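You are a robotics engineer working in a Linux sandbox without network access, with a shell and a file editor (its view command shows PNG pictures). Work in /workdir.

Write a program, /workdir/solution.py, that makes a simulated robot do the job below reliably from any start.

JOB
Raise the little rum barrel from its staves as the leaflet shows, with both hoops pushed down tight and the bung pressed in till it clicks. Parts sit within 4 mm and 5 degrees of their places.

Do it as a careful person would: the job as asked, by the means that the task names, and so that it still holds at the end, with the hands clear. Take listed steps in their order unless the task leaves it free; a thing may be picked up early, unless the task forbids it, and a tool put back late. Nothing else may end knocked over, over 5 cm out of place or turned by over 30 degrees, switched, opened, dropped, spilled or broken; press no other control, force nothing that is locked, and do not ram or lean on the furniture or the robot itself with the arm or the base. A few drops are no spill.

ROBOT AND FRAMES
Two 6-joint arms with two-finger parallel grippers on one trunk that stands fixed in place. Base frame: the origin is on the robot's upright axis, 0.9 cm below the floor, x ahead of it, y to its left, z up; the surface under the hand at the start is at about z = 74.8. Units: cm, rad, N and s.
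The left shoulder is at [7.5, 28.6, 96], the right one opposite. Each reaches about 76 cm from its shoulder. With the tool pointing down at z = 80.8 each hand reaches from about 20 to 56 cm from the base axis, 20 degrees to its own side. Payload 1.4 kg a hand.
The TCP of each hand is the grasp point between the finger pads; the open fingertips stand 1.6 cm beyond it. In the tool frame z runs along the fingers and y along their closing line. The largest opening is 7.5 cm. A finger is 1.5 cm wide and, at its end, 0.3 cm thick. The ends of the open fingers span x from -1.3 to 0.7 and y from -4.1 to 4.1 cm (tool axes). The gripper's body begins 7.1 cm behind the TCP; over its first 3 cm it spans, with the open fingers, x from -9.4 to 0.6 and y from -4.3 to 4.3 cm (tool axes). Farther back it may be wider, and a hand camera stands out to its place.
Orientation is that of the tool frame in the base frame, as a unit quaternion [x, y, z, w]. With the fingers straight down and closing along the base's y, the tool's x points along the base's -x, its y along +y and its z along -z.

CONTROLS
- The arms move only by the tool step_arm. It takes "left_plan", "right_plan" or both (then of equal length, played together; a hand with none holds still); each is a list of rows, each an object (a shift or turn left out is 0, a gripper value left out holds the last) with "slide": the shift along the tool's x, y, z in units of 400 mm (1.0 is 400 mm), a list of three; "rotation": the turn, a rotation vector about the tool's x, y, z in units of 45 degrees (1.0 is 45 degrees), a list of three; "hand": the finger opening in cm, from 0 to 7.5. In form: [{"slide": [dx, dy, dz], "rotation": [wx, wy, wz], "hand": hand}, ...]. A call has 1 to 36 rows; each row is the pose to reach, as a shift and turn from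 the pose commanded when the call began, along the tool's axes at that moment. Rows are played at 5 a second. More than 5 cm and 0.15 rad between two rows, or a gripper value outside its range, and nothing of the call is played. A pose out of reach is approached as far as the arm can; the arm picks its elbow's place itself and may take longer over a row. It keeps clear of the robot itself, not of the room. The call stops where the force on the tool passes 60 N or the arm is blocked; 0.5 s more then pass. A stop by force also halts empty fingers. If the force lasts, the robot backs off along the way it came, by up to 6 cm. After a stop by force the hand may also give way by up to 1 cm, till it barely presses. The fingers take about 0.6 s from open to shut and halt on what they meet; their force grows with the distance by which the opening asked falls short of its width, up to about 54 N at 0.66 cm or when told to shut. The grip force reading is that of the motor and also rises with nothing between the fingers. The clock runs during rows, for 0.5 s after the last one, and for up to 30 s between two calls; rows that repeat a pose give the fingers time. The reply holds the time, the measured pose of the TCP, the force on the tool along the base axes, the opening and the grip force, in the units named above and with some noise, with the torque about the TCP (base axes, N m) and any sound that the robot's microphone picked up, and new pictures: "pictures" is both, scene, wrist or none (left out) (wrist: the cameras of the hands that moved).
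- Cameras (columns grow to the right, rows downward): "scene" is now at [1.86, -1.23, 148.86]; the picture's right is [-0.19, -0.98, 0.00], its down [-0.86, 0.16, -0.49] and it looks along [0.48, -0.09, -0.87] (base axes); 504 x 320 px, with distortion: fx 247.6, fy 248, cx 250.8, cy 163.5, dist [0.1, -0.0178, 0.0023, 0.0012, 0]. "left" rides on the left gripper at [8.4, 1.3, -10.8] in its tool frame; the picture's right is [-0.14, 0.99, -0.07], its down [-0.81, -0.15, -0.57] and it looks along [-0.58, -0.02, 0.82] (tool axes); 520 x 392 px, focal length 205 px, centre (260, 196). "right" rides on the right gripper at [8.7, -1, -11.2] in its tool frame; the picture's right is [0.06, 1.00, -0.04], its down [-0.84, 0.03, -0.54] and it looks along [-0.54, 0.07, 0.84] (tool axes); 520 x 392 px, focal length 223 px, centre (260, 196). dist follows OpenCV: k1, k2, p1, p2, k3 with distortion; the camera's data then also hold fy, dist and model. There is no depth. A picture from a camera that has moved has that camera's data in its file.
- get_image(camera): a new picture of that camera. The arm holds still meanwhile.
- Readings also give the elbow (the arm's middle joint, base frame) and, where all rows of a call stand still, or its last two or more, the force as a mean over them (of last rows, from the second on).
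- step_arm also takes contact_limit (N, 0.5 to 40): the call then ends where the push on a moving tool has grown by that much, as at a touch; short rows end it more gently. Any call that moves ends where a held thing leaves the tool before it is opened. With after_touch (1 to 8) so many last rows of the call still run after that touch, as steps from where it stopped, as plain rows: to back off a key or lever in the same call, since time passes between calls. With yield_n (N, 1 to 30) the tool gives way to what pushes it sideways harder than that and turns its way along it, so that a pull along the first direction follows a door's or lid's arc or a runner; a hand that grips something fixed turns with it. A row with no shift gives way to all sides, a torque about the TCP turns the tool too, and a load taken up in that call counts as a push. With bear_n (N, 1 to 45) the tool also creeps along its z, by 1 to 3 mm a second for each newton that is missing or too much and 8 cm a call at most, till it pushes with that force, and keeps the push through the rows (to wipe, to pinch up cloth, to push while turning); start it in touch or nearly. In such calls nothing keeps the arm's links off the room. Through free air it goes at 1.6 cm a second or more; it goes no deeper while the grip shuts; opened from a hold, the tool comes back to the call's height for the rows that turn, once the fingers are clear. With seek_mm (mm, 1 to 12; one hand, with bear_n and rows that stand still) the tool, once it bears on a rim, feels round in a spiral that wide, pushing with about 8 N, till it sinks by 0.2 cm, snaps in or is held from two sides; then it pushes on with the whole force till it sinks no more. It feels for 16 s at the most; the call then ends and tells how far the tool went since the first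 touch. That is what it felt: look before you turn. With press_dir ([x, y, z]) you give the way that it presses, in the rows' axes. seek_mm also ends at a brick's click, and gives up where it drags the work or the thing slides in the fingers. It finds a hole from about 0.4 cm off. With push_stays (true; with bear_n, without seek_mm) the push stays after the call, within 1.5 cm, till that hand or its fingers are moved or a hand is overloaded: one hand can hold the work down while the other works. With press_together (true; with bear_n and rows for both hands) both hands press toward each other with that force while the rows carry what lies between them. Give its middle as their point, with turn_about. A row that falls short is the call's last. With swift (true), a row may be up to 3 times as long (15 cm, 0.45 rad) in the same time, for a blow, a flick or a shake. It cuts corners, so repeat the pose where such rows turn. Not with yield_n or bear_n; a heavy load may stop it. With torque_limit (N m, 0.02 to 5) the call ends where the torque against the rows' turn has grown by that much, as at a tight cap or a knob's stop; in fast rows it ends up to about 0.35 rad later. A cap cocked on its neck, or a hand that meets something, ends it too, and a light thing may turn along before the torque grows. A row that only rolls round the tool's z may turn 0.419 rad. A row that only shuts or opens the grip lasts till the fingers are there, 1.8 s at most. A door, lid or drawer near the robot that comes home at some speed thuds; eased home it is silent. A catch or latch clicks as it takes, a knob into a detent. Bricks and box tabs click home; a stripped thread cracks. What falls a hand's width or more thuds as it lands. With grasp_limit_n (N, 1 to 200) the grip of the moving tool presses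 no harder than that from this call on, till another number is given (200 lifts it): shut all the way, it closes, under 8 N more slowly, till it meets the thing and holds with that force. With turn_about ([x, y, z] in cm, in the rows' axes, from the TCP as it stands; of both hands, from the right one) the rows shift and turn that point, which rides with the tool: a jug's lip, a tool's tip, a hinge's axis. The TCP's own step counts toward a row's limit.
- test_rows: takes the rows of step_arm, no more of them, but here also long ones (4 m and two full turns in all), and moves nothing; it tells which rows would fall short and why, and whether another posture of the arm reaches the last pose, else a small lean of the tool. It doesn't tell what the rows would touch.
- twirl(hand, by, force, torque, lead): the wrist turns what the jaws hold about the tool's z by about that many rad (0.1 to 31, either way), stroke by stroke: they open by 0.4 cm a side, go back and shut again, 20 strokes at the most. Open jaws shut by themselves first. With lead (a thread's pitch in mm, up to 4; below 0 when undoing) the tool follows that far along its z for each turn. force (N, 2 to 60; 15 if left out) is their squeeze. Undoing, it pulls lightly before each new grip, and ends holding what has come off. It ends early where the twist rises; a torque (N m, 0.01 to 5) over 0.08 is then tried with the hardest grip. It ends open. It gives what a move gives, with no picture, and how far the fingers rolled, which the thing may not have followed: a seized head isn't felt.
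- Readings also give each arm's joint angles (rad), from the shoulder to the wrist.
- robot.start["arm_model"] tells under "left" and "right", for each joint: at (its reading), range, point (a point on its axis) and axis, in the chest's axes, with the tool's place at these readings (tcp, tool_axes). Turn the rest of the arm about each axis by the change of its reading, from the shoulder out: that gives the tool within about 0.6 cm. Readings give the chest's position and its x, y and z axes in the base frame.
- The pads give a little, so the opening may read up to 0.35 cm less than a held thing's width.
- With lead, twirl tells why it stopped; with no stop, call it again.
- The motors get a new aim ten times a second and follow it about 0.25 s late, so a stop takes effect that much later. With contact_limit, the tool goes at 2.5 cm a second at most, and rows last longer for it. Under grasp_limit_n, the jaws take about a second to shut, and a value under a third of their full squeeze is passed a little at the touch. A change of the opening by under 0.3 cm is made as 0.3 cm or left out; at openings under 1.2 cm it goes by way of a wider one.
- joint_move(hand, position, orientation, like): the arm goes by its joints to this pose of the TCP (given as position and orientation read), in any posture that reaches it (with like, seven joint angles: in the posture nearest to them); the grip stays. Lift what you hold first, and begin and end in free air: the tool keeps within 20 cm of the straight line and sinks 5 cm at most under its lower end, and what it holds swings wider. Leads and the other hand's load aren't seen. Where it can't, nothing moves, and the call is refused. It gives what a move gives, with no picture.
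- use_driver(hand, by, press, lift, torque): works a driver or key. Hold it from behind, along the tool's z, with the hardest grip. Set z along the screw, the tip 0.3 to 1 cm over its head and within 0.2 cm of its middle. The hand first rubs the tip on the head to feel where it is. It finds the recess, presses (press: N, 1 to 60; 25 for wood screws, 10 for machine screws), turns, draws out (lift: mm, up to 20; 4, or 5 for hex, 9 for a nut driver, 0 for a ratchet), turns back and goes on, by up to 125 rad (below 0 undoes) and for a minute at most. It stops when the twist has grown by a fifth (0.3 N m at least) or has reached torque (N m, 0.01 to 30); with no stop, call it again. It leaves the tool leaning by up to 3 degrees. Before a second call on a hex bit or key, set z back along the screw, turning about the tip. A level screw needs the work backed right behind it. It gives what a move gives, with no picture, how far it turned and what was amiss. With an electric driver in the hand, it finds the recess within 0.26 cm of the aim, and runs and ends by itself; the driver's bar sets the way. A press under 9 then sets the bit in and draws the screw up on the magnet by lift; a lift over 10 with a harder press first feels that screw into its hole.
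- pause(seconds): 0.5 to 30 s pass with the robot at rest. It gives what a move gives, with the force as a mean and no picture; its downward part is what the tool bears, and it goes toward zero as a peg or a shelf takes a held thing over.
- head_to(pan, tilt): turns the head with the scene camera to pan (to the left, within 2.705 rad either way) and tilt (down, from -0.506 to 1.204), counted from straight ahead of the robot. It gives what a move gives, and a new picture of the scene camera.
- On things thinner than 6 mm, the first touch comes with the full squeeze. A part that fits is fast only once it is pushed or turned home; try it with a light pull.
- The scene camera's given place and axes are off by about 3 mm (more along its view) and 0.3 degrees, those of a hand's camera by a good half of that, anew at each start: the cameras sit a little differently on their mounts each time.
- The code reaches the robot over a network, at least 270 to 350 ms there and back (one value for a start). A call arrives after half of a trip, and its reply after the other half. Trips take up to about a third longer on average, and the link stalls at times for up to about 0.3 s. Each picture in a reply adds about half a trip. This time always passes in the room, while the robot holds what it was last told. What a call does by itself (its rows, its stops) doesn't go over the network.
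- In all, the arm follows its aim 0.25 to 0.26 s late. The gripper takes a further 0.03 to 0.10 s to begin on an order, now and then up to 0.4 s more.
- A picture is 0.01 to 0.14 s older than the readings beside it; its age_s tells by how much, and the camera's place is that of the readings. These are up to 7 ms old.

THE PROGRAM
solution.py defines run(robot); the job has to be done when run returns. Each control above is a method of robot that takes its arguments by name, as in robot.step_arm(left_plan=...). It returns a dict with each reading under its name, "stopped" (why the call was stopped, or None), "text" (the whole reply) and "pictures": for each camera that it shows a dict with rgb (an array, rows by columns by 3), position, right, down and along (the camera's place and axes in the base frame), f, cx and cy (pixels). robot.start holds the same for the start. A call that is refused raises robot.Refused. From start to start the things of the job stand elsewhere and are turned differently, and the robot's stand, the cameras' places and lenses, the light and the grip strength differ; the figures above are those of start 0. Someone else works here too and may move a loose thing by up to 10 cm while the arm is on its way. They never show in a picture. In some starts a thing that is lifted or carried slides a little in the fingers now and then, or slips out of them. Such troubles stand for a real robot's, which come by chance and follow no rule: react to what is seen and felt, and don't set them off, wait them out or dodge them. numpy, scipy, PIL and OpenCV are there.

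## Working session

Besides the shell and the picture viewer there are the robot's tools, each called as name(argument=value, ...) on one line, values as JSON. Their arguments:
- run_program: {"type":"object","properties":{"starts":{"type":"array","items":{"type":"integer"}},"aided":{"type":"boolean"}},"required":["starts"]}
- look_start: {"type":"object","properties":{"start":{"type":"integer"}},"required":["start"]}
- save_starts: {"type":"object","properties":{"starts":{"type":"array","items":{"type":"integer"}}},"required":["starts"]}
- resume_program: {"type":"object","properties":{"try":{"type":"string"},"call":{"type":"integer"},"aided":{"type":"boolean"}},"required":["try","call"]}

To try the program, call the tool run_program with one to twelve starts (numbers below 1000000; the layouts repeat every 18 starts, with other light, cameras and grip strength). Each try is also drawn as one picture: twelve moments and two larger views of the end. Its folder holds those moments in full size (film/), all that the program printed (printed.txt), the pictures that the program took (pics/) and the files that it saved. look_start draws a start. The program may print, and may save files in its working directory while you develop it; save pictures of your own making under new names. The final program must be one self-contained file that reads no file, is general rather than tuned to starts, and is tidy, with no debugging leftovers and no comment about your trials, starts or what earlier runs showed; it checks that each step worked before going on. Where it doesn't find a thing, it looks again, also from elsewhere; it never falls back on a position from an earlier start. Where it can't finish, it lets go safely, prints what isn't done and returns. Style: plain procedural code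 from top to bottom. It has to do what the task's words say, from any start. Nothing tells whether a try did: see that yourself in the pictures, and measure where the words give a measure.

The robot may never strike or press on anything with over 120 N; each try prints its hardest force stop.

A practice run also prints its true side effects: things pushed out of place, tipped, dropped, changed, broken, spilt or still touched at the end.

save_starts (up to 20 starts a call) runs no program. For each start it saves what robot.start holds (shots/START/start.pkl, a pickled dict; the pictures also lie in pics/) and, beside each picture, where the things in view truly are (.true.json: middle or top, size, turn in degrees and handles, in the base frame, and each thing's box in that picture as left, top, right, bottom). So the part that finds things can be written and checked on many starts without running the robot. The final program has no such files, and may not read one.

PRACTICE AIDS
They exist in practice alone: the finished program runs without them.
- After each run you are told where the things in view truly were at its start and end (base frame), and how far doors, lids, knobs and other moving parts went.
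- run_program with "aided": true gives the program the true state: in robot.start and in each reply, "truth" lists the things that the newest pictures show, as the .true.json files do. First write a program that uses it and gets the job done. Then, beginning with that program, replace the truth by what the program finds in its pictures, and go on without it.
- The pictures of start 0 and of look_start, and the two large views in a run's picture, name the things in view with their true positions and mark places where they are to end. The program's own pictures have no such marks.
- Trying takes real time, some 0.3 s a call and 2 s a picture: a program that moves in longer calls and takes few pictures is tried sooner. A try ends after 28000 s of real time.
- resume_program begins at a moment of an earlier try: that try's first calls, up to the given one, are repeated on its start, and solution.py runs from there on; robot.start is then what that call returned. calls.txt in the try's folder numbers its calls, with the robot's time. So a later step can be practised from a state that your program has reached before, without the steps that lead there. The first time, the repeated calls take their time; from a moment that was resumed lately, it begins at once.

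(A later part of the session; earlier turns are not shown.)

```bash
cd /workdir && sed -n 262,300p src/8_taking.py; cat src/7_moving.py
```

```text
    glide(w, hand, poses[np.minimum(postures(w, hand, poses)[1], 0.02).argmax()])
    check_hold(w, hand)


def park(w, hand):
    if norm(joints(w, hand) - PARKED) > 0.3:
        travel(w, hand, PARKED)


def crowding(many, one):
    """For each of many grips on a thing: how much that gripper and one in the other grip are in each other's way."""
    balls = np.r_[PALM_BALLS, [(0, 0, 0.6, 1), (-0.8, 0, -1.4, 1.7), (-2, 0, -4.4, 2.8)]]
    gaps = (cdist(apply(many, balls[:, :3]).reshape(-1, 3), apply(one, balls[:, :3])) - balls[:, 3]).min(1)
    gaps = (gaps.reshape(len(many), -1) - balls[:, 3]).min(1)
    return np.where(gaps > 1, 2 / gaps.clip(1, 4), np.inf)


def meeting_poses(w, count):
    return pose(Rotation.random(count, random_state=w["dice"]).as_matrix(),
                w["dice"].uniform([26, -20, w["table"] + 10], [48, 20, w["table"] + 34], (count, 3)))


def passing_costs(w, grips, held):
    """For each giving hand, each firm grip of the other, and each of these tool poses of its own: how awkward that is."""
    firm, marks = grips["T"][grips["firm"]], [[0, 0, 0], [-4, 0, -16], [9, 0, -12]]
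    if "chances" not in grips:
        poses = meeting_poses(w, 5000)
        left, right = (np.float32([postures(w, hand, poses @ T)[1] > 0.15 for T in firm]) for hand in HANDS)
        grips["chances"] = {"left": right @ left.T, "right": left @ right.T}
    like = cdist(apply(held, marks).reshape(-1, 9), apply(firm, marks).reshape(-1, 9)).argmin(1)
    costs = np.array([crowding(held, T) for T in firm]) + grips["cost"][grips["firm"], None] + 0.7
    return {hand: costs + 5 / (grips["chances"][hand][:, like] + 0.5) for hand in HANDS}


def onward_costs(w, thing, grips, places):
    """For each hand and grip: how awkward it is to get the thing to one of the places, from hand to hand if need be."""
    placing = onward = {hand: placing_costs(w, hand, thing, grips, places, 0.14, 0.0).min(1) for hand in HANDS}
    if thing["kind"] in PASSED_ON:
        passing = grips["passing"] = grips.get("passing") or passing_costs(w, grips, grips["held"])


# ---------------------------------------------------------------- keeping clear of things

AIR = 1.6          # clearance kept on the way from place to place
PARKED = np.array([-0.45, -0.1, 1.6, 1.2, 1.57, 0])
JOINT_WEIGHT = np.array([1.5, 1.5, 1.2, 0.8, 0.7, 0.5])
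BALL_MARGIN = np.r_[np.tile(np.interp(FINGER_BALLS[:, 2], [-7, -1], [0.4, 0]), 2), [0.4] * len(PALM_BALLS), [1.0] * 10]


def hull(w, thing):
    """Points on a thing's skin and edges, with a berth around the tap."""
    shape = SHAPES[thing["kind"]]
    berth = (0.5 * (shape["paint"] == BRASS)[:, None] * shape["normal"])[shape["skin face"]]
    return apply(thing["T"], w["size"] * np.r_[shape["skin"] + berth, shape["edge"][shape["crease"]]])


def scene_for(w, hand, opening=None, without=(), alone=False):
    """What this arm has to keep clear of, and what it carries."""
    arm, other = w["arms"][hand], w["arms"][OTHER[hand]]
    points = [hull(w, thing)[::4 if thing["kind"] == "leaflet" else 1]
              for thing in known(w, arm["held"], other["held"] if alone else None, *without)]
    points = np.concatenate(points + [np.zeros((1, 3))])
    scene = {"hand": hand, "opening": arm["opening"] if opening is None else opening, "load": np.zeros((0, 3)),
             "points": cKDTree(points, balanced_tree=False), "floor": w["table"],
             "other": None if alone else arm_balls(OTHER[hand], joints(w, OTHER[hand]), other["opening"])}
    return carrying(w, scene, arm["held"], arm["grip"]) if arm["held"] else scene


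def carrying(w, scene, thing, in_hand):
    points = SHAPES[thing["kind"]]["edge"]
    return scene | {"load": apply(in_hand, w["size"] * points[np.linspace(0, len(points) - 1, 90).astype(int)])}


def clearance(w, scene, q):
    """For each posture: how far the arm and its load are from everything else, up to 3 cm."""
    q = np.reshape(q, (-1, 6))
    centres, radii = arm_balls(scene["hand"], q, scene["opening"])
    load = apply(tool_pose(scene["hand"], q), scene["load"])
    centres, radii = np.concatenate([centres, load], 1), np.r_[radii + BALL_MARGIN, np.zeros(load.shape[1])]
    x, y, z = np.moveaxis(centres, -1, 0)
    plate = np.hypot(np.maximum(x - 14.5, 0), np.maximum(abs(z - 85) - 5, 0))
    mast = np.hypot(np.maximum(x - 11, 0), np.maximum(abs(y) - 12, 0))
    gaps = np.minimum(np.minimum(plate, mast), z - scene["floor"])
    for group, reach in ((radii < 1, 4), (radii >= 1, 9)):
        gaps[:, group] = np.minimum(gaps[:, group], scene["points"].query(centres[:, group], eps=0.03, distance_upper_bound=reach)[0])
    if scene["other"]:
        apart = cdist(centres.reshape(-1, 3), scene["other"][0]) - scene["other"][1]
        gaps = np.minimum(gaps, apart.min(1).reshape(gaps.shape))
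    return np.minimum((gaps - radii).min(1), 3.0)


def joint_line(start, goal, step):
    return np.linspace(start, goal, int(norm((goal - start) * JOINT_WEIGHT) / step) + 2)


def tool_line(start, goal, step):
    change = difference(goal, start)
    shares = np.linspace(0, 1, int(max(norm(change[3:]), 15 * norm(change[:3])) / step) + 2)[1:]
    return np.array([nudged(start, share * change) for share in shares])


def plan_route(w, scene, start, goal):
    """Postures that lead from start to goal through free air, with any load kept over the table."""
    def air(q):
        if not len(scene["load"]):
            return clearance(w, scene, q)
        return np.minimum(clearance(w, scene, q), inside_table(w, apply(tool_pose(scene["hand"], q), scene["load"]).mean(1)) - 1)

    ends, wanted = air(np.array([start, goal])) - 0.15, AIR

    def passable(q):
        away = np.minimum(ends[0] + 4 * norm((q - start) * JOINT_WEIGHT), ends[1] + 4 * norm((q - goal) * JOINT_WEIGHT))
        return air(q) >= np.minimum(away, wanted)

    trees = [[start]], [[goal]]       # each entry is a route from that end
    for round_number in range(70):
        wanted = np.interp(round_number, [15, 60], [AIR, 0.4])
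        tips = [np.array([route[-1] for route in tree]) for tree in trees]
        apart = cdist(tips[0] * JOINT_WEIGHT, tips[1] * JOINT_WEIGHT)
        for _ in range(min(round_number * 3 + 1, 6)):
            a, b = np.unravel_index(np.argmin(apart + w["dice"].uniform(0, 9, (len(apart), 1)) + w["dice"].uniform(0, 9, len(apart.T))), apart.shape)
            if passable(joint_line(tips[0][a], tips[1][b], 0.04)).all():
                route, short = trees[0][a] + trees[1][b][::-1], [0]
                while short[-1] < len(route) - 1:
                    short.append(next(k for k in range(len(route) - 1, 0, -1)
                                      if k == short[-1] + 1 or passable(joint_line(route[short[-1]], route[k], 0.04)).all()))
                return [route[k] for k in short]
        for tree, tip in zip(trees, tips):
            aims = w["dice"].choice(tip, 30) + w["dice"].normal([0, -0.5, 0, 0, 0, 0], 1 / JOINT_WEIGHT, (30, 6)) * w["dice"].uniform(0.05, 0.7, (30, 1))
            aims = aims.clip(JOINT_LOW + 0.15, JOINT_HIGH - 0.15)
            nearest = cdist(aims * JOINT_WEIGHT, tip * JOINT_WEIGHT).argmin(1)
            step = (aims - tip[nearest]) / np.maximum(norm((aims - tip[nearest]) * JOINT_WEIGHT) / 0.4, 1)[:, None]
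            lines = tip[nearest] + np.linspace(0.1, 1, 10)[:, None, None] * step
            free = passable(lines.reshape(-1, 6)).reshape(10, -1).cumprod(0).sum(0)
            tree.extend([tree[nearest[k]] + [lines[free[k] - 2, k]] for k in np.flatnonzero(free > 1)])
    raise RuntimeError("no free way for the %s arm" % scene["hand"])


def postures(w, hand, poses):
    """True joint angles for these tool poses, and how far the motors then are from their stops."""
    q = joints_for(hand, poses)
    made_up = q - joints_for(hand, shift(*-root_shift(w, hand)) @ poses)
    read = q - w["arms"][hand]["errors"][:6] - made_up / np.maximum(abs(made_up).max(-1, keepdims=True) / MOST_MADE_UP, 1)
    return q, np.minimum(joint_room(read), joint_room(q + [0, 0, 0.1, 0, 0, 0]))


# ---------------------------------------------------------------- moving and looking

def play_rows(w, hand, commands, opening=None, **manner):
    arm = w["arms"][hand]
    rows = [{"slide": (step[:3, 3] / 40).tolist(), "rotation": (Rotation.from_matrix(step[:3, :3]).as_rotvec() / EIGHTH).tolist()}
            for step in inverse(arm["command"]) @ commands]
    if opening is not None:
        rows[0]["hand"] = float(np.clip(opening, 0, 7.5))
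    reply = w["robot"].step_arm(**{hand + "_plan": rows}, **manner)
    note_readings(w, reply)
    DEV['cmd'] = commands[-1]; dev_reply(w, hand, reply)  # DEV
    short = "out of reach" in reply["text"]
    arm.update(command=commands[-1], adrift=arm["adrift"] or short)
    if reply["stopped"] or short and not (arm["push"].any() or set_command(w, hand, commands[-1])):
        arm.update(command=read_pose(reply, hand), adrift=True, push=0 * EZ)
        set_command(w, hand, arm["command"])
        check_hold(w, hand)
        raise RuntimeError("the %s arm was stopped: %s" % (hand, reply["stopped"] or "out of reach"))


def strain(w, hand, q, push):
    """How far the soft joints' commands have to lead them, to bear what the hand holds and to push so with the fingertips."""
    arm, T = w["arms"][hand], tool_pose(hand, q)
    torque = push @ jacobian(hand, q, apply(T, FINGERTIP * EZ))[3:]
    if arm["held"]:
        torque += WEIGHTS[arm["held"]["kind"]] * jacobian(hand, q, (T @ arm["grip"])[:3, 3])[5]
    return torque / STIFFNESS


def follow(w, hand, path, opening=None, push=0 * EZ):
    """Goes through these true postures, leading each joint by what friction, load and push hold back."""
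    arm = w["arms"][hand]
    at, way, lead, commands = arm["read"], arm["way"], np.zeros(6), [arm["command"]]
    errors = joint_errors(w, hand, at)
    for q, arm["push"] in zip(path, np.linspace(arm["push"] * push.any(), push, len(path) + 1)[1:]):
        errors = joint_errors(w, hand, q - joint_errors(w, hand, q - errors, way), way)
        way, lead = np.clip(way + (q - errors - at) / 0.003, -1, 1), np.clip(lead + 2.5 * (q - errors - at), -LAG, LAG)
        at = q - errors
        motors = np.clip(at + lead + strain(w, hand, q, arm["push"]), JOINT_LOW - 0.02, JOINT_HIGH + 0.02)
        commands.extend(tool_line(commands[-1], tool_pose(hand, motors), 2.1))
    arm["aim"] = at  # DEV
    for first in range(1, len(commands), 36):
        play_rows(w, hand, commands[first:first + 36], opening)


def glide(w, hand, *poses, step=0.7, push=0 * EZ):
    """Moves the tool along straight lines through these poses."""
    line = np.concatenate([tool_line(a, b, step) for a, b in zip((tool(w, hand),) + poses, poses)])
    path, room = postures(w, hand, np.repeat(line, 1 + push.any() * 4 // len(line), 0))
    if room.min() < -0.05:
        raise RuntimeError("out of the %s arm's reach" % hand)
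    follow(w, hand, path, push=push)


def bear(w, hand, push, *poses):
    """Pushes with this force while the tool passes over these poses, at whatever height it has got to."""
    sunk = tool(w, hand)[2, 3] - poses[0][2, 3]
    glide(w, hand, *shift(0, 0, sunk) @ poses, step=0.3, push=push)


def push_down(w, hand, T, force):
    """Pushes down at this pose. What would take too long a lead of the joints, the robot's own pressing adds."""
    arm, q = w["arms"][hand], joints(w, hand)
    give = strain(w, hand, q, -EZ) - strain(w, hand, q, 0 * EZ)
    led = min(force, 0.24 / abs(give).max(), 13 / norm(jacobian(hand, q, T[:3, 3])[3:] @ give))
    if not arm["adrift"] or not arm["push"].any():
        bear(w, hand, -led * EZ, T)
    if force > led + 2 or arm["adrift"]:
        arm["adrift"] = True
        play_rows(w, hand, [arm["command"]] * 12, bear_n=min(float(force), 45.0), push_stays=True, press_dir=(-arm["command"][2, :3]).tolist())


def ease_off(w, hand):
    """Ends a push, with the tool staying where it is."""
    w["arms"][hand]["push"] = 0 * EZ
    if not set_command(w, hand, tool_pose(hand, w["arms"][hand]["read"])):
        glide(w, hand, tool(w, hand))


def travel(w, hand, goal, opening=None):
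    """Takes the arm to a posture through free air."""
    arm = w["arms"][hand]
    scene = scene_for(w, hand, max(opening or 0, arm["opening"]))
    route = plan_route(w, scene, joints(w, hand), goal)
    path = np.concatenate([joint_line(a, b, 0.075) for a, b in zip(route, route[1:])])
    arm["trim"] = np.zeros(3)
    follow(w, hand, path, opening)
    if abs(arm["read"] - joints_for(hand, arm["command"])).max() > 0.12:
        ease_off(w, hand)
        raise RuntimeError("the %s arm was held up on its way" % hand)
    set_command(w, hand, arm["command"])
    check_hold(w, hand)


def set_command(w, hand, T):
    """Gives the arm an absolute aim, from which later rows are counted."""
    try:
        reply = w["robot"].joint_move(hand=hand, position=T[:3, 3].tolist(),
                                      orientation=Rotation.from_matrix(T[:3, :3]).as_quat().tolist())
    except w["robot"].Refused as refusal:
        print("refused", refusal)  # DEV
        return False
    note_readings(w, reply)
    w["arms"][hand].update(command=read_pose(reply, hand) if reply["stopped"] else T, adrift=bool(reply["stopped"]))
    return not reply["stopped"]


def set_fingers(w, hand, opening):
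    play_rows(w, hand, [w["arms"][hand]["command"]] * 2, opening)


def check_hold(w, hand):
    arm = w["arms"][hand]
    if arm["held"] and arm["opening"] < min(arm["width"] / 4, 0.3):
        thing, arm["held"] = arm["held"], None
        lose(thing)
        raise RuntimeError("the %s slipped out of the %s hand" % (thing["kind"], hand))


def picture(w, hand):
    reply = w["robot"].get_image(camera=hand)
    note_readings(w, reply)
    return new_view(w, hand, reply["pictures"][hand]) | {"call": DEV["n"]}  # DEV
    return new_view(w, hand, reply["pictures"][hand])


def look(w, *hands, reaches=(8, 4, 2)):
    """Takes pictures with these hands and corrects all beliefs by them."""
    views = [picture(w, hand) for hand in hands]
    for thing in known(w):
        forget(w, thing["terms"], np.repeat([0.015, 0.12] if holder(w, thing) else [0.002, 0.02], 3), 1.0)
    fit_world(w, views, reaches, PLAY / 4, 42)
    dev_look(w, views)  # DEV
    return views


def viewpoints(w, hand, point, distances, slopes):
    """Postures in which this hand's camera has the point in the free part of its picture, and the cameras' poses."""
    bearing, slope, distance, roll, aside = grid(np.arange(0, 6.2, 0.35), slopes, distances, np.arange(0, 6.2, 0.4), [-0.35, 0, 0.35])
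    cameras = (shift(*point) @ spin(EZ, bearing) @ spin(EY, np.pi / 2 + slope) @ shift(0, 0, -distance) @ spin(EZ, roll)
               @ spin(EY, aside) @ spin(EX, -0.33))
    q, room = postures(w, hand, cameras @ inverse(mount(w, hand)))
    return q[room > 0.08], cameras[room > 0.08]


def first_clear(w, scene, q, cost, air):
    """The cheapest of these postures that has so much air around it."""
    order = np.argsort(cost)[:1500]
    for first in range(0, len(order), 50):
        clear = clearance(w, scene, q[order[first:first + 50]]) >= air
        if clear.any():
            return q[order[first + clear.argmax()]]
    return None


def watch(w, hand, point, working, facing=0 * EX, slopes=(0.35, 0.6, 0.85)):
    """Takes this hand to where its camera sees the point while the other arm is in the working postures."""
    centres, radii = arm_balls(OTHER[hand], working, 4)
    centres, radii = centres[:, radii > 1].reshape(-1, 3), np.tile(radii[radii > 1], len(working))
    q, cameras = viewpoints(w, hand, point, (20, 24, 29, 35), slopes)
    sight = cameras[:, :3, 3] - point
    hidden = sum((cdist(point + share * sight, centres) < radii + 1).any(1) for share in (0.3, 0.45, 0.6, 0.8))
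    alike = abs(unit(sight) @ unit((tool_pose(OTHER[hand], working[-1]) @ mount(w, OTHER[hand]))[:3, 3] - point))
    cost = norm(sight) / 12 + 2 * hidden + alike - 0.8 * unit(sight) @ facing + 0.15 * norm((q - joints(w, hand)) * JOINT_WEIGHT)
    scene = scene_for(w, hand)
    scene["other"] = (np.r_[scene["other"][0], centres, [point]], np.r_[scene["other"][1], radii + 2, 7])
    best = first_clear(w, scene, q, cost, 2.5)
    travel(w, hand, PARKED if best is None else best)
```

```bash
cd /workdir && cat src/9_job.py
```

```text
# ---------------------------------------------------------------- the job

SURVEY = np.array([[0.89, -0.14, 1.63, 1.3, 1.6, 0.88], [-0.44, -0.21, 2.13, 1.01, 0.9, 1.86], [-0.42, -0.06, 1.89, 1.3, 1.41, -0.33],
                   [0.9, 0.15, 1.86, 0.75, 2.32, -1.83], [0.64, 0.74, 0.84, 1.3, 1.79, -1.89], [0.05, 0.47, 1.28, 1.42, 1.98, -1.83],
                   [-0.31, 0.28, 1.4, 1.13, 1.53, -1.88], [-0.47, -0.24, 1.88, 0.93, 1.57, -1.68]])
MOST_TROUBLES = 7
BARREL_TOP = GROOVE_HEIGHT + 2 * STAVE_END
SEAT_HEIGHTS = {"wide hoop": 12.8, "head": 16.35, "small hoop": 16.39, "bung": 17.28}
PRESSED_AT = {"wide hoop": (6.35, 1.76), "head": (3.0, 0.78), "small hoop": (5.45, 1.48), "bung": (0, 2.8)}     # radius, height
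FLEX = 0.03       # how far the fingertips give unknown to the motors, in cm per N
SPIRAL = spin(EZ, np.arange(19) * 1.1) @ shift(np.r_[np.linspace(0, 0.4, 18), 0]) @ spin(EZ, np.arange(19) * -1.1)


def get_bearings(w):
    views = []
    for hand in HANDS:
        set_command(w, hand, tool_pose(hand, PARKED))
    for hand in HANDS:
        for q in [*SURVEY, PARKED]:
            if set_command(w, hand, tool_pose(hand, q)):
                views.append(picture(w, hand))
    calibrate(w, views)
    find_table(w, views)
    find_size(w, views)
    find_things(w, views, KINDS)
    take_stock(w, views)
    dev_look(w, views)  # DEV
    say("stock", " ".join("%s:%s" % (t["kind"][:4], "LOST" if t["T"] is None else "%d" % (100 * t["support"])) for t in w["things"]))  # DEV


def look_around(w):
    """Looks over the table from fresh places, also at where missing things last were."""
    views = []
    missing = [thing["was"][:3, 3] for thing in w["things"] if thing["T"] is None and "was" in thing]
    for hand in HANDS:
        if w["arms"][hand]["held"]:
            continue
        scene, tour = scene_for(w, hand, 0), list((SURVEY + w["dice"].normal(0, 0.04, SURVEY.shape)))
        for point in missing[:2]:
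            q, cameras = viewpoints(w, hand, np.r_[point[:2], w["table"]], (34, 40), (0.9, 1.2))
            high = tool_pose(hand, q)[:, 2, 3] > w["table"] + 20
            tour += [first_clear(w, scene, q[high], cameras[high, :3, 3] @ way, 3) for way in (EX, -EX + EY, -EX - EY)]
        for q in tour:
            if q is not None and clearance(w, scene, q)[0] > 2.5:
                travel(w, hand, q, 0)
                views.append(picture(w, hand))
        park(w, hand)
    take_stock(w, views)
    for thing in w["things"]:
        thing["sought"] += 1
    dev_look(w, views)  # DEV
    say("stock", " ".join("%s:%s" % (t["kind"][:4], "LOST" if t["T"] is None else "%d" % (100 * t["support"])) for t in w["things"]))  # DEV
    if the(w, "foot")["T"] is None:
        raise RuntimeError("no foot was found")
    note_seats(w)


def site_costs(w, sites):
    """For each of these sites of the foot: how awkward its farthest slot and the barrel's top are for the hands."""
    grips = grips_for(w, "oak stave")
    tools = stave_seat(w, np.arange(0, 8, 0.5), 4.5, 1.5)[:, None] @ grips["T"][by_upper_end(grips) & (grips["slide"] == 0)]
    tools = shift(*sites.T, w["table"])[:, None, None] @ tools
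    room = np.max([postures(w, hand, tools)[1] for hand in HANDS], (0, 3)).min(1)
    return 1.2 / room.clip(0.01) + 0.1 * norm(sites - [38, 0]) + 0.6 * (sites[:, 0] - 43).clip(0)


def slide_foot(w, site, turns):
    """Slides the foot by its band along the table to a site, and turns it by one of these angles on the way."""
    foot, grips, options = the(w, "foot"), grips_for(w, "foot"), []
    shares = np.linspace(0, 1, 8)
    ways = shift(*np.outer(site - foot["T"][:2, 3], shares))[:, None] @ foot["T"] @ spin(EZ, np.outer(shares, turns))
    for hand in HANDS:
        q, room = postures(w, hand, ways[:, None] @ grips["T"][:, None])
        room = room[1:].min(0) * (abs(np.diff(q, axis=0)).max((0, -1)) < 0.5)
        onward = np.where(room.max(1) > 0.03, 0.1 / room.max(1).clip(0.03), np.inf)
        scene = scene_for(w, hand, 1.5, [foot], alone=True)
        for stage in q[1::2, np.arange(len(room)), room.argmax(1)]:
            onward = with_air(w, scene, stage, onward, 0.3)
        costs, openings = taking_costs(w, hand, foot, grips, onward)
        options.append((costs.min(), hand, costs.argmin(), openings[costs.argmin()], room[costs.argmin()].argmax()))
    cost, hand, number, opening, turn = min(options)
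    say("slide foot", foot["T"][:2, 3], site, turns[turn], hand, cost)  # DEV
    if np.isinf(cost):
        free_up(w, foot, site)
        raise RuntimeError("no hand could slide the foot")
    foot["missed"].append(foot["T"] @ grips["T"][number])
    approach(w, hand, foot, grips["T"][number], opening)
    close_on(w, hand, foot, grips, number)
    try:
        glide(w, hand, *shift(0, 0, 0.2) @ ways[:, turn] @ inverse(w["arms"][hand]["grip"]), step=0.4)
        steer(w, hand, {"T": pose()}, ways[-1, turn], [hand], 0.7, 2, 2)
    finally:
        if holder(w, foot):
            let_go(w, hand, 1.5)
    look(w, hand, reaches=(12, 7, 4, 2))
    park(w, hand)
    confirm(w, foot)


def place_foot(w):
    """Stands the foot where the hands reach all round it, with nothing lying on it."""
    foot, sites = the(w, "foot"), np.transpose(grid(np.arange(30, 50.1, 1.0), np.arange(-16, 16.1, 1.0)))
    awkward = site_costs(w, sites) + 99 * (inside_table(w, sites) < 10)
    for _ in range(10):
        others, here = known(w, foot), foot["T"][:2, 3]
        gaps = np.array([plan_of(w, [other]).query(np.linspace(here, sites, 6))[0] - 8.3 * w["size"] for other in others])
        on_it = gaps[:, 0, 0] < [-1.8 if hull(w, other)[:, 2].max() < w["table"] + 3.5 else -0.3 for other in others]
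        met = (gaps[:, -1] < 0.7) | (gaps.min(1) < np.minimum(gaps[:, 0] - 0.15, 0.4))
        bother = np.array([1.5 + 3 * upright(other, other["T"]) if other["kind"] in PARTS else 99 for other in others])
        costs = awkward + bother @ met + 0.2 * (2.5 - gaps[:, -1]).clip(0, 1.8).sum(0)
        moving = costs.min() < site_costs(w, here[None])[0] - 1.3
        site = sites[costs.argmin()] if moving else here
        in_way = [other for other, hit in zip(others, on_it | moving & met[:, costs.argmin()]) if hit and other["kind"] in PARTS]
        say("site", site, [t["kind"] for t in in_way])  # DEV
        if in_way:
            move_part(w, in_way, site)
        elif moving:
            slide_foot(w, site, np.linspace(-0.9, 0.9, 7))
        else:
            return
    raise RuntimeError("no room for the foot")


def move_part(w, things, site):
    """Lays the handiest of these parts aside. Where it can't be taken yet, does one thing toward that."""
    thing = min(things, key=lambda thing: len(burden(w, thing)) * 99 + min(ease_of_taking(w, thing), 50))
    if at_hand(w, thing):
        set_down(w, thing, free_places(w, thing, site))
    elif not free_up(w, thing, site):
        raise RuntimeError("no way to get at the %s" % thing["kind"])


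def gather_parts(w):
    """Brings nearer the parts that no hand could take with the barrel standing in the way."""
    while w["gathered"] < 6:
        foot = the(w, "foot")["T"]
        later = w | {"things": w["things"] + [{"kind": "tap stave", "T": foot @ stave_seat(w, slot, out=0.5)} for slot in range(8)]}
        hard = [thing for thing in loose(w, *PARTS) if ease_of_taking(later, thing, neighbours(w, thing)) > 9]
        if not hard:
            return
        w["gathered"] += 1
        move_part(w, hard, foot[:2, 3])


def band_view(w, slot):
    """A low, close picture of the foot's band at this slot, if a hand can take one."""
    frame = the(w, "foot")["T"] @ spin(EZ, slot * EIGHTH) @ shift(6 * w["size"], 0, 3.5 * w["size"])
    point, options = frame[:3, 3], []
    for hand in HANDS:
        scene = scene_for(w, hand, 0, alone=True)
        q, cameras = viewpoints(w, hand, point, (13, 15, 18, 22), (0.2, 0.35, 0.5, 0.65))
        sight = cameras[:, :3, 3] - point
        cost = norm(sight) / 15 - 3 * unit(sight) @ frame[:3, 0] + w["dice"].uniform(0, 0.2, len(q))
        cost += sum(np.isfinite(scene["points"].query(point + far * unit(sight), distance_upper_bound=0.8)[0]) for far in range(3, 13))
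        best = first_clear(w, scene, q, cost, 2)
        if best is not None:
            options.append((cost[norm(q - best).argmin()], hand, best))
    cost, hand, q = min(options, key=lambda option: option[0], default=(np.inf, None, None))
    say("band view", slot, cost, hand)  # DEV
    if cost > 0.5:
        return []
    park(w, OTHER[hand])
    travel(w, hand, q, 0)
    views = look(w, hand, reaches=(12, 7, 4, 2))
    confirm(w, the(w, "foot"))
    return views


def rivet_scores(w, view):
    """For each half degree round the foot: how clearly the view shows two bright dots side by side on its band."""
    bearing, z = np.meshgrid(np.radians(np.arange(0, 360, 0.5)), np.arange(3.1, 4.3, 0.05))
    radius, foot = np.interp(z, [GROOVE_HEIGHT, BAND_HEIGHT], [5.72, 6.29]), the(w, "foot")["T"]
    points = w["size"] * np.stack([radius * np.cos(bearing), radius * np.sin(bearing), z], -1)
    ahead = apply(inverse(view["T"]) @ foot @ spin(EZ, -yaw_of(foot)), points)
    spots = pixels(view, ahead)
    depth, _ = first_hits(view, faces_in_view(w, view, known(w)), spots[::7].reshape(-1, 2))
    seen = (depth.reshape(4, -1) > ahead[::7, :, 2] - 0.4).all(0) & sample(view["clear"], spots).all(0)
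    band = gaussian_filter(tones(sample(view["smooth"], spots))[..., 0], 1.5, mode=("nearest", "wrap"))
    around = [np.roll(band, np.round(7 * way[:2]).astype(int), (0, 1)) for way in spin(EZ, np.arange(8) * EIGHTH)[:, 0]]
    dots = (band - np.sort(around, 0)[-3])[7:-7]
    pairs = np.minimum(np.roll(dots, 7, 1), np.roll(dots, -8, 1)).max(0) * minimum_filter1d(seen, 45, mode="wrap")
    return np.clip(pairs - 0.02, 0, 0.2)


def find_rivets(w):
    """Counts the foot's slots from the one over the rivets of its band. Where they can't be seen, turns the foot."""
    foot, scores = the(w, "foot"), np.zeros(720)
    for slot in range(8):
        for view in band_view(w, slot) if scores.max() < 0.14 else ():
            scores += gaussian_filter(rivet_scores(w, view), 2, mode="wrap")
    say("rivets", scores.max() * 100, 100 * np.roll(scores, 30 - scores.argmax())[60:].max())  # DEV
    if scores.max() < 0.015 + 2 * np.roll(scores, 30 - scores.argmax())[60:].max():
        if not burden(w, foot):
            slide_foot(w, foot["T"][:2, 3], [1.3, 1.6, 1.9])
        raise RuntimeError("the foot's rivets were not to be seen")
    foot["T"] = foot["T"] @ spin(EZ, np.radians(scores.argmax() / 2) - yaw_of(foot["T"]))
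    say("rivets off by", [(t['yaw'] - 90 - np.degrees(yaw_of(foot["T"])) + 180) % 360 - 180 for t in DEV["truth"] if t["name"] == "barrel foot"])  # DEV
    foot["seat"] = "foot"
    note_seats(w)


def ready_foot(w):
    lay_aside(w)
    place_foot(w)
    gather_parts(w)
    find_rivets(w)


def note_seats(w):
    """Notes which staves stand in which slots of the foot. A foot that was lost takes its turn from the tap stave in it."""
    foot = the(w, "foot")
    for thing in sorted(known(w), key=lambda thing: thing["kind"] != "tap stave"):
        if upright(thing, thing["T"]) and not holder(w, thing):
            marks = w["size"] * LEADING_POINTS[thing["kind"]]
            leading = thing["kind"] == "tap stave" and foot["seat"] is None
            x, y = (inverse(foot["T"]) @ thing["T"])[:2, 3]
            seats = foot["T"] @ stave_seat(w, np.array([np.arctan2(y, x) / EIGHTH]) if leading else np.arange(8))
            miss = norm(apply(seats, marks) - apply(thing["T"], marks)).max(1)
            thing["seat"] = int(miss.argmin()) if miss.min() < 0.65 and thing["T"][2, 2] > 0.97 else None
            if leading and thing["seat"] == 0:
                foot.update(T=foot["T"] @ spin(EZ, np.arctan2(y, x)), seat="foot")


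def stave_seat(w, slot, height=0.0, out=0.0, lean=0.0, aside=0.0):
    """In the foot's frame: a stave in its slot, or with its lower end so far from there."""
    heel = w["size"] * np.array([-1.1, 0, -STAVE_END])
    return (spin(EZ, slot * EIGHTH) @ shift(w["size"] * STAVE_RADIUS + heel[0] + out, aside, w["size"] * GROOVE_HEIGHT + height)
            @ spin(EY, lean) @ shift(*-heel))


def take_posts(w, hand, first, last, point, facing, opening=None):
    """Takes a hand to the first of the poses that it is to work in, and the other to watch the point; all in the foot's frame."""
    foot = the(w, "foot")
    working = joints_for(hand, foot["T"] @ np.array([first, last]))
    park(w, OTHER[hand])
    travel(w, hand, working[0], opening)
    watch(w, OTHER[hand], apply(foot["T"], point), working, foot["T"][:3, :3] @ facing)
    views = look(w, *HANDS, reaches=(12, 7, 4, 2))
    confirm(w, foot)
    return views


def bring(w, things, places, point, facing=0 * EX):
    """Holds one of these like things over one of these places in the foot's frame. Gives hand, thing and place."""
    hand, number = fetch(w, things, the(w, "foot")["T"] @ places)
    thing, in_hand = w["arms"][hand]["held"], w["arms"][hand]["grip"]
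    views = take_posts(w, hand, hovering(thing, places[number]) @ inverse(in_hand), places[number] @ inverse(in_hand), point, facing)
    if thing["support"] < 0.7:
        views = relocate(w, thing, slipped(w, thing), *HANDS)
    confirm(w, thing)
    if study_staves(w, views, [thing]):
        raise RuntimeError("the stave in hand is the wrong one or the wrong way round")
    snap(w, "over")  # DEV
    return hand, thing, places[number]


def raise_stave(w, slot):
    foot, seat = the(w, "foot"), stave_seat(w, slot)
    things = loose(w, STAVES[slot == 0])
    astray = [thing for thing in things if norm(thing["T"][:2, 3] - foot["T"][:2, 3]) < 8 or holder(w, thing)]
    hand, thing, _ = bring(w, astray or things, seat[None], apply(seat, -3 * EZ), seat[:3, 0])
    steer(w, hand, foot, stave_seat(w, slot, 3.6, 1.0, 0.04), HANDS, 0.2)
    steer(w, hand, foot, stave_seat(w, slot, 3.3, 0.25, 0.04), HANDS, 0.12)
    steer(w, hand, foot, stave_seat(w, slot, 1.7, 0.08, 0.03), HANDS, 0.1)
    steer(w, hand, foot, stave_seat(w, slot, 0.7, 0.0, 0.02), HANDS, 0.15, 2, 1.2)
    steer(w, hand, foot, stave_seat(w, slot, -0.2, -0.05, 0.01), HANDS, 0.3, 2, 2)
    for push in (2, 3, 5):
        if (inverse(foot["T"] @ seat) @ thing["T"])[2, 3] > 0.35:
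            say("wiggle", (inverse(foot["T"] @ seat) @ thing["T"])[2, 3])  # DEV
            work_in(w, hand, -push * EZ, *seat @ SPIRAL)
    let_go(w, hand)
    look(w, *HANDS)
    say("seated", slot, difference(inverse(foot["T"] @ stave_seat(w, slot)) @ thing["T"], pose()) * [57, 57, 57, 1, 1, 1], thing["support"])  # DEV
    confirm(w, thing)
    note_seats(w)
    if thing["seat"] != slot:
        raise RuntimeError("the %s does not stand in its slot" % thing["kind"])


def seat_of(w, kind, rise=0.0, yaw=0.0):
    """In the foot's frame: a hoop, the head or the bung in its place, or so far above it."""
    return shift(0, 0, w["size"] * SEAT_HEIGHTS[kind] + rise) @ spin(EZ, yaw)


def off_seat(w, thing):
    """How far a hoop, the head or the bung is above its place, how far beside it, and how much it is tilted."""
    T = inverse(the(w, "foot")["T"] @ seat_of(w, thing["kind"])) @ thing["T"]
    say("  off seat", thing["kind"], T[2, 3], T[:2, 3], np.degrees(T[:2, 2]), thing["support"])  # DEV
    return T[2, 3], norm(T[:2, 3]), norm(T[:2, 2])


def on_the_way_down(w, kind, height, T):
    """Poses, level, tilted or cocked and turned as this one, of a part between its place on the barrel and this height above it."""
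    foot = the(w, "foot")["T"]
    stage, bearing = grid(np.arange(6), np.arange(0, 6.2, 1.05))
    rise = height * np.array([0, 0.25, 0.5, 0.75, 1, 0.25])[stage]
    tilt = np.where(stage < 5, np.minimum(rise, height - rise) / 6, 0.28)
    poses = foot @ seat_of(w, kind, rise, bearing) @ spin(EY, tilt) @ spin(EZ, yaw_of(inverse(foot) @ T) - bearing)
    return poses[(tilt > 0) | (bearing == 0)]


def find_on_barrel(w, thing):
    """Finds a part that may have sunk or tilted on its way down to its place."""
    relocate(w, thing, [thing["T"], *on_the_way_down(w, thing["kind"], off_seat(w, thing)[0], thing["T"])], *HANDS)
    confirm(w, thing)


def plan_press(w, thing, pressed, berth):
    """The hand and its pose, in the foot's frame, for pressing a part where it stands high, away from the sides just pressed.
    Near the staves' tops the fingers keep further out by the berth."""
    foot, (radius, height) = the(w, "foot")["T"], w["size"] * np.array(PRESSED_AT[thing["kind"]])
    bearing, lean, slant, yaw = grid(np.arange(0, 6.2, 0.26), [-0.1, 0, 0.1, 0.2], np.arange(-0.45, 0.5, 0.15), np.arange(-0.9, 1, 0.3))
    out = spin(EZ, bearing)[:, :3, 0]
    now = inverse(foot) @ thing["T"]
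    spots = now[:3, 3] + height * now[:3, 2] + radius * (out - np.outer(out @ now[:3, 2], now[:3, 2]))
    spots += out * np.interp(w["size"] * BARREL_TOP - spots[:, 2:], [0.8, 2.3], [berth, 0])
    tools = shift(*spots.T) @ spin(EZ, bearing) @ spin(EY, np.pi + lean) @ spin(EX, slant) @ spin(EZ, yaw) @ shift(0, 0, -FINGERTIP)
    used = sum(weight * out @ side for weight, side in zip((0.6, 0.4), pressed[::-1]))
    own = 3 * abs(lean - 0.03) + 4 * slant ** 2 + 0.7 * yaw ** 2 + (used - 5 * spots[:, 2]) / (np.ptp(spots[:, 2]) + 0.4)
    options = []
    for hand in HANDS:
        costs, q = reach_costs(w, hand, 0.06, *(foot @ shift(0, 0, up) @ tools for up in (0, -1.5, 3)))
        costs = with_air(w, scene_for(w, hand, 0, [thing], alone=True), q, costs + own, -0.6)
        options.append((costs.min(), hand, tools[costs.argmin()], out[costs.argmin()]))
    cost, *plan = min(options, key=lambda option: option[0])
    if np.isinf(cost):
        raise RuntimeError("no hand can press on the %s" % thing["kind"])
    return plan


def press(w, thing, force, pressed, berth=0.0):
    """Presses a part down with the shut fingertips, and notes the side. Gives how far short of its place the tips stayed."""
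    foot = the(w, "foot")
    hand, place, side = plan_press(w, thing, pressed, berth)
    say("press", thing["kind"], hand, foot["T"][:3, :3] @ side, (foot["T"] @ place)[:3, 2], berth)  # DEV
    pressed.append(side)
    take_posts(w, hand, shift(0, 0, 3) @ place, place, place[:3, 3] * [0.5, 0.5, 1] - 2 * EZ, side, 0)
    steer(w, hand, foot, shift(0, 0, 1.8) @ place, HANDS, 0.25, 2)
    steer(w, hand, foot, shift(0, 0, 0.7) @ place, HANDS, 0.15, 3, 1)
    glide(w, hand, foot["T"] @ shift(0, 0, -0.3) @ place, step=0.3)
    for push in (2, 4, 6, 9, *range(force % 6 + 12, force + 1, 6)):
        push_down(w, hand, foot["T"] @ place, push)
        tip = apply(inverse(foot["T"] @ seat_of(w, thing["kind"])) @ tool(w, hand), FINGERTIP * EZ)
        short = tip[2] - w["size"] * PRESSED_AT[thing["kind"]][1] + FLEX * push
        say("  tip", push, norm(tip[:2]), short)  # DEV
        if short < -0.7 or w["clicked"] and thing["kind"] == "bung":
            break
    ease_off(w, hand)
    glide(w, hand, shift(0, 0, 4) @ tool(w, hand))
    find_on_barrel(w, thing)
    return short


def high_side(w, thing):
    """How far the highest side of a hoop or of the head is above its place."""
    rise, _, tilt = off_seat(w, thing)
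    return rise + tilt * PRESSED_AT[thing["kind"]][0]


def riding(w, hoop):
    """Whether a side of the hoop rests on the staves' tops."""
    return high_side(w, hoop) > w["size"] * (BARREL_TOP - SEAT_HEIGHTS[hoop["kind"]]) - 0.15


def fit_hoop(w, kind):
    """Lays a hoop over the staves and drives it down, side after side."""
    foot, thing, pressed, berth = the(w, "foot"), the(w, kind), [], 0.35 * (kind == "wide hoop")
    if holder(w, thing) or off_seat(w, thing)[1] > 1.5 or riding(w, thing) and at_hand(w, thing):
        hand, _, place = bring(w, [thing], shift(0, 0, w["size"] * BARREL_TOP - 0.5) @ spin(EZ, np.arange(0, 6.2, 0.26)), BARREL_TOP * EZ)
        for height, within in ((1.6, 0.3), (0.8, 0.12), (0.3, 0.3), (0, 0.4)):
            steer(w, hand, foot, shift(0, 0, height) @ place, HANDS, within, 3)
        let_go(w, hand)
        find_on_barrel(w, thing)
        snap(w, "laid on")  # DEV
    while len(pressed) < 3 or high_side(w, thing) > 0.3:
        if len(pressed) >= (3 if riding(w, thing) else 10):
            raise RuntimeError("the %s would not go down" % kind)
        before = high_side(w, thing)
        short = press(w, thing, 25 if len(pressed) < 4 else 38, pressed, berth)
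        if high_side(w, thing) > max(before - 0.4, 1.5):
            berth += 0.15 if short > 2.8 else -0.1
        snap(w, "pressed")  # DEV
    thing["seat"] = kind


def work_in(w, hand, push, *places):
    """Moves what the hand holds over these places while it pushes so, all in the foot's frame, and looks."""
    foot = the(w, "foot")["T"]
    bear(w, hand, foot[:3, :3] @ push, *foot @ places @ inverse(w["arms"][hand]["grip"]))
    check_hold(w, hand)
    look(w, *HANDS)
    w["arms"][hand]["held"]["kind"] in STAVES or off_seat(w, w["arms"][hand]["held"])  # DEV


def fit_head(w):
    """Dips one edge of the head between the staves, slides it home against them, and levels it onto their ledge."""
    foot, thing, pressed = the(w, "foot"), the(w, "head"), []
    if holder(w, thing) or abs(off_seat(w, thing)[0]) > 0.9:
        hand, _, seat = bring(w, [thing], seat_of(w, "head", 0, np.arange(8) * EIGHTH), BARREL_TOP * EZ)
        steer(w, hand, foot, seat @ shift(-0.6, 0, 2.7) @ spin(EY, HEAD_DIP), HANDS, 0.15, 3)
        steer(w, hand, foot, seat @ shift(-0.6, 0, 1.9) @ spin(EY, HEAD_DIP), HANDS, 0.25, 2)
        work_in(w, hand, -3 * EZ, seat @ shift(-0.6) @ spin(EY, HEAD_DIP))
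        wiggle = shift(0, 0.3 * np.array([0, 1, -1, 1, -1, 0])) @ spin(EZ, 0.04 * np.array([0, 1, 1, -1, -1, 0]))
        for tilt in (HEAD_DIP, 0.12, 0.05, 0):
            work_in(w, hand, 7 * tilt * seat[:3, 0] - 4 * EZ, *seat @ shift(2 * tilt) @ wiggle @ spin(EY, tilt))
        for push in (6, 9, 12):
            if off_seat(w, thing)[0] > 0.3:
                work_in(w, hand, -push * EZ, *seat @ SPIRAL)
        work_in(w, hand, -EZ, seat)
        let_go(w, hand)
        find_on_barrel(w, thing)
    for _ in range(3):
        rise, aside, tilt = off_seat(w, thing)
        if rise + 4 * tilt < 0.35 and aside < 0.5:
            thing["seat"] = "head"
            return
        press(w, thing, 15, pressed)
    raise RuntimeError("the head would not go in")


def insert_bung(w):
    """Feels the bung into the head's hole, and pushes it in as far as the fingers can follow."""
    foot, thing = the(w, "foot"), the(w, "bung")
    hand, _, seat = bring(w, [thing], seat_of(w, "bung", 1.0, np.arange(0, 6.2, 0.26)), BARREL_TOP * EZ)
    for height, within in ((1.4, 0.2), (0.6, 0.08), (0.2, 0.2)):
        seat[:2, 3] = apply(inverse(foot["T"]) @ the(w, "head")["T"], 2.2 * EZ)[:2]
        steer(w, hand, foot, shift(0, 0, height) @ seat, HANDS, within, 3)
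    w["clicked"] = False
    for push in (3, 4, 6, 8):
        work_in(w, hand, -push * EZ, *seat @ SPIRAL[:1 if push == 3 else None])
        if off_seat(w, thing)[0] < 1.2 * w["size"] and norm((inverse(foot["T"] @ seat) @ thing["T"])[:2, 3]) < 0.25:
            break
    else:
        raise RuntimeError("the bung did not find its hole")
    snap(w, "bung in")  # DEV
    place = foot["T"] @ seat @ inverse(w["arms"][hand]["grip"])
    for push in (9, 13, 17, 21):
        if not w["clicked"]:
            push_down(w, hand, place, push)
    let_go(w, hand)
    find_on_barrel(w, thing)


def fit_bung(w):
    thing, pressed = the(w, "bung"), []
    if holder(w, thing) or max(off_seat(w, thing) * np.array([0.8, 2, 5])) > 1:
        insert_bung(w)
    while not w["clicked"] or off_seat(w, thing)[0] > 0.45:
        if len(pressed) == 2:
            raise RuntimeError("the bung did not click home")
        press(w, thing, 48, pressed)
    thing["seat"] = "bung"


def withdraw(w, hand):
    """Backs the hand off the straight way that gives it the most air, and parks it."""
    if w["arms"][hand]["push"].any():
        ease_off(w, hand)
    scene, start = scene_for(w, hand), tool(w, hand)
    if clearance(w, scene, joints(w, hand))[0] < 1:
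        ways = unit(np.array([EZ, -start[:3, 2], EZ - start[:3, 2], EZ - EX]))
        q, room = postures(w, hand, shift(*np.transpose(np.arange(1, 6)[:, None, None] * ways)) @ start)
        air = np.where(room.min(1) > 0, clearance(w, scene, q).reshape(room.shape).clip(max=1).sum(1), -99)
        glide(w, hand, shift(*5 * ways[air.argmax()]) @ start)
    park(w, hand)


def lay_aside(w, keep=(), anyhow=False):
    """Empties the hands of all but these things; anyhow, as they hang in the fingers."""
    for arm in w["arms"].values():
        if arm["held"] and not any(arm["held"] is thing for thing in keep):
            turn = (spin(EY, np.pi - 0.5) @ arm["grip"])[:3, :3] if anyhow else None
            set_down(w, arm["held"], free_places(w, arm["held"], site_of(w), turn))


def recover(w, kind, troubles):
    """Before a step that needs such a part: clears the hands away, and looks for what is missing or may have moved."""
    for hand in sorted(HANDS, key=lambda hand: bool(w["arms"][hand]["held"])):
        withdraw(w, hand)
    if troubles % 3 == 0 < troubles:
        lay_aside(w, (), troubles > 3)
    unsought = any(thing["T"] is None and thing["sought"] < 2 for thing in w["things"])
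    if unsought or troubles % 2 == 0 < troubles or the(w, "foot")["T"] is None or not loose(w, kind):
        look_around(w)
    if not loose(w, kind):
        raise RuntimeError("no %s was found" % kind)


def steps_left(w):
    """The steps still to do, in the leaflet's order: what each is called, the part that it needs, and how it is done."""
    steps = {"foot": ("foot", "foot", ready_foot)}
    steps |= {slot: ("stave %d" % (slot + 1), STAVES[slot == 0], raise_stave, slot) for slot in range(8)}
    for kind, *how in (("wide hoop", fit_hoop, "wide hoop"), ("head", fit_head), ("small hoop", fit_hoop, "small hoop"), ("bung", fit_bung)):
        steps[kind] = (kind, kind, *how)
    return [step for seat, step in steps.items() if not any(thing["seat"] == seat for thing in w["things"])]


def attempt(w, step, *details):
    """Tells whether the step went through without a trouble."""
    try:
        step(w, *details)
    except Exception as trouble:
        say(traceback.format_exc()) if not isinstance(trouble, RuntimeError) else 0  # DEV
        say("TROUBLE", trouble, traceback.format_exc().count("File"), [l.split()[-1] for l in traceback.format_exc().split("\n") if "File" in l])  # DEV
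        print("Trouble:", trouble)
        return False
    return True


def build(w):
    """Does the steps in their order. A step that runs into trouble is begun anew from what is then seen."""
    troubles = 0
    for _ in range(60):
        if not steps_left(w) or troubles > MOST_TROUBLES:
            return
        name, kind, *how = steps_left(w)[0]
        snap(w, "step " + name)  # DEV
        if attempt(w, recover, kind, troubles) and (steps_left(w)[0][0] != name or attempt(w, *how)):
            troubles = 0
        else:
            troubles += 1


def run(robot):
    w = new_world(robot)
    if any(attempt(w, get_bearings) for _ in range(3)):
        build(w)
        any(attempt(w, lay_aside, (), number > 0) for number in range(4))
        for hand in HANDS * 2:
            attempt(w, withdraw, hand)
    if steps_left(w):
        print("Not done:", ", ".join(step[0] for step in steps_left(w)))
```

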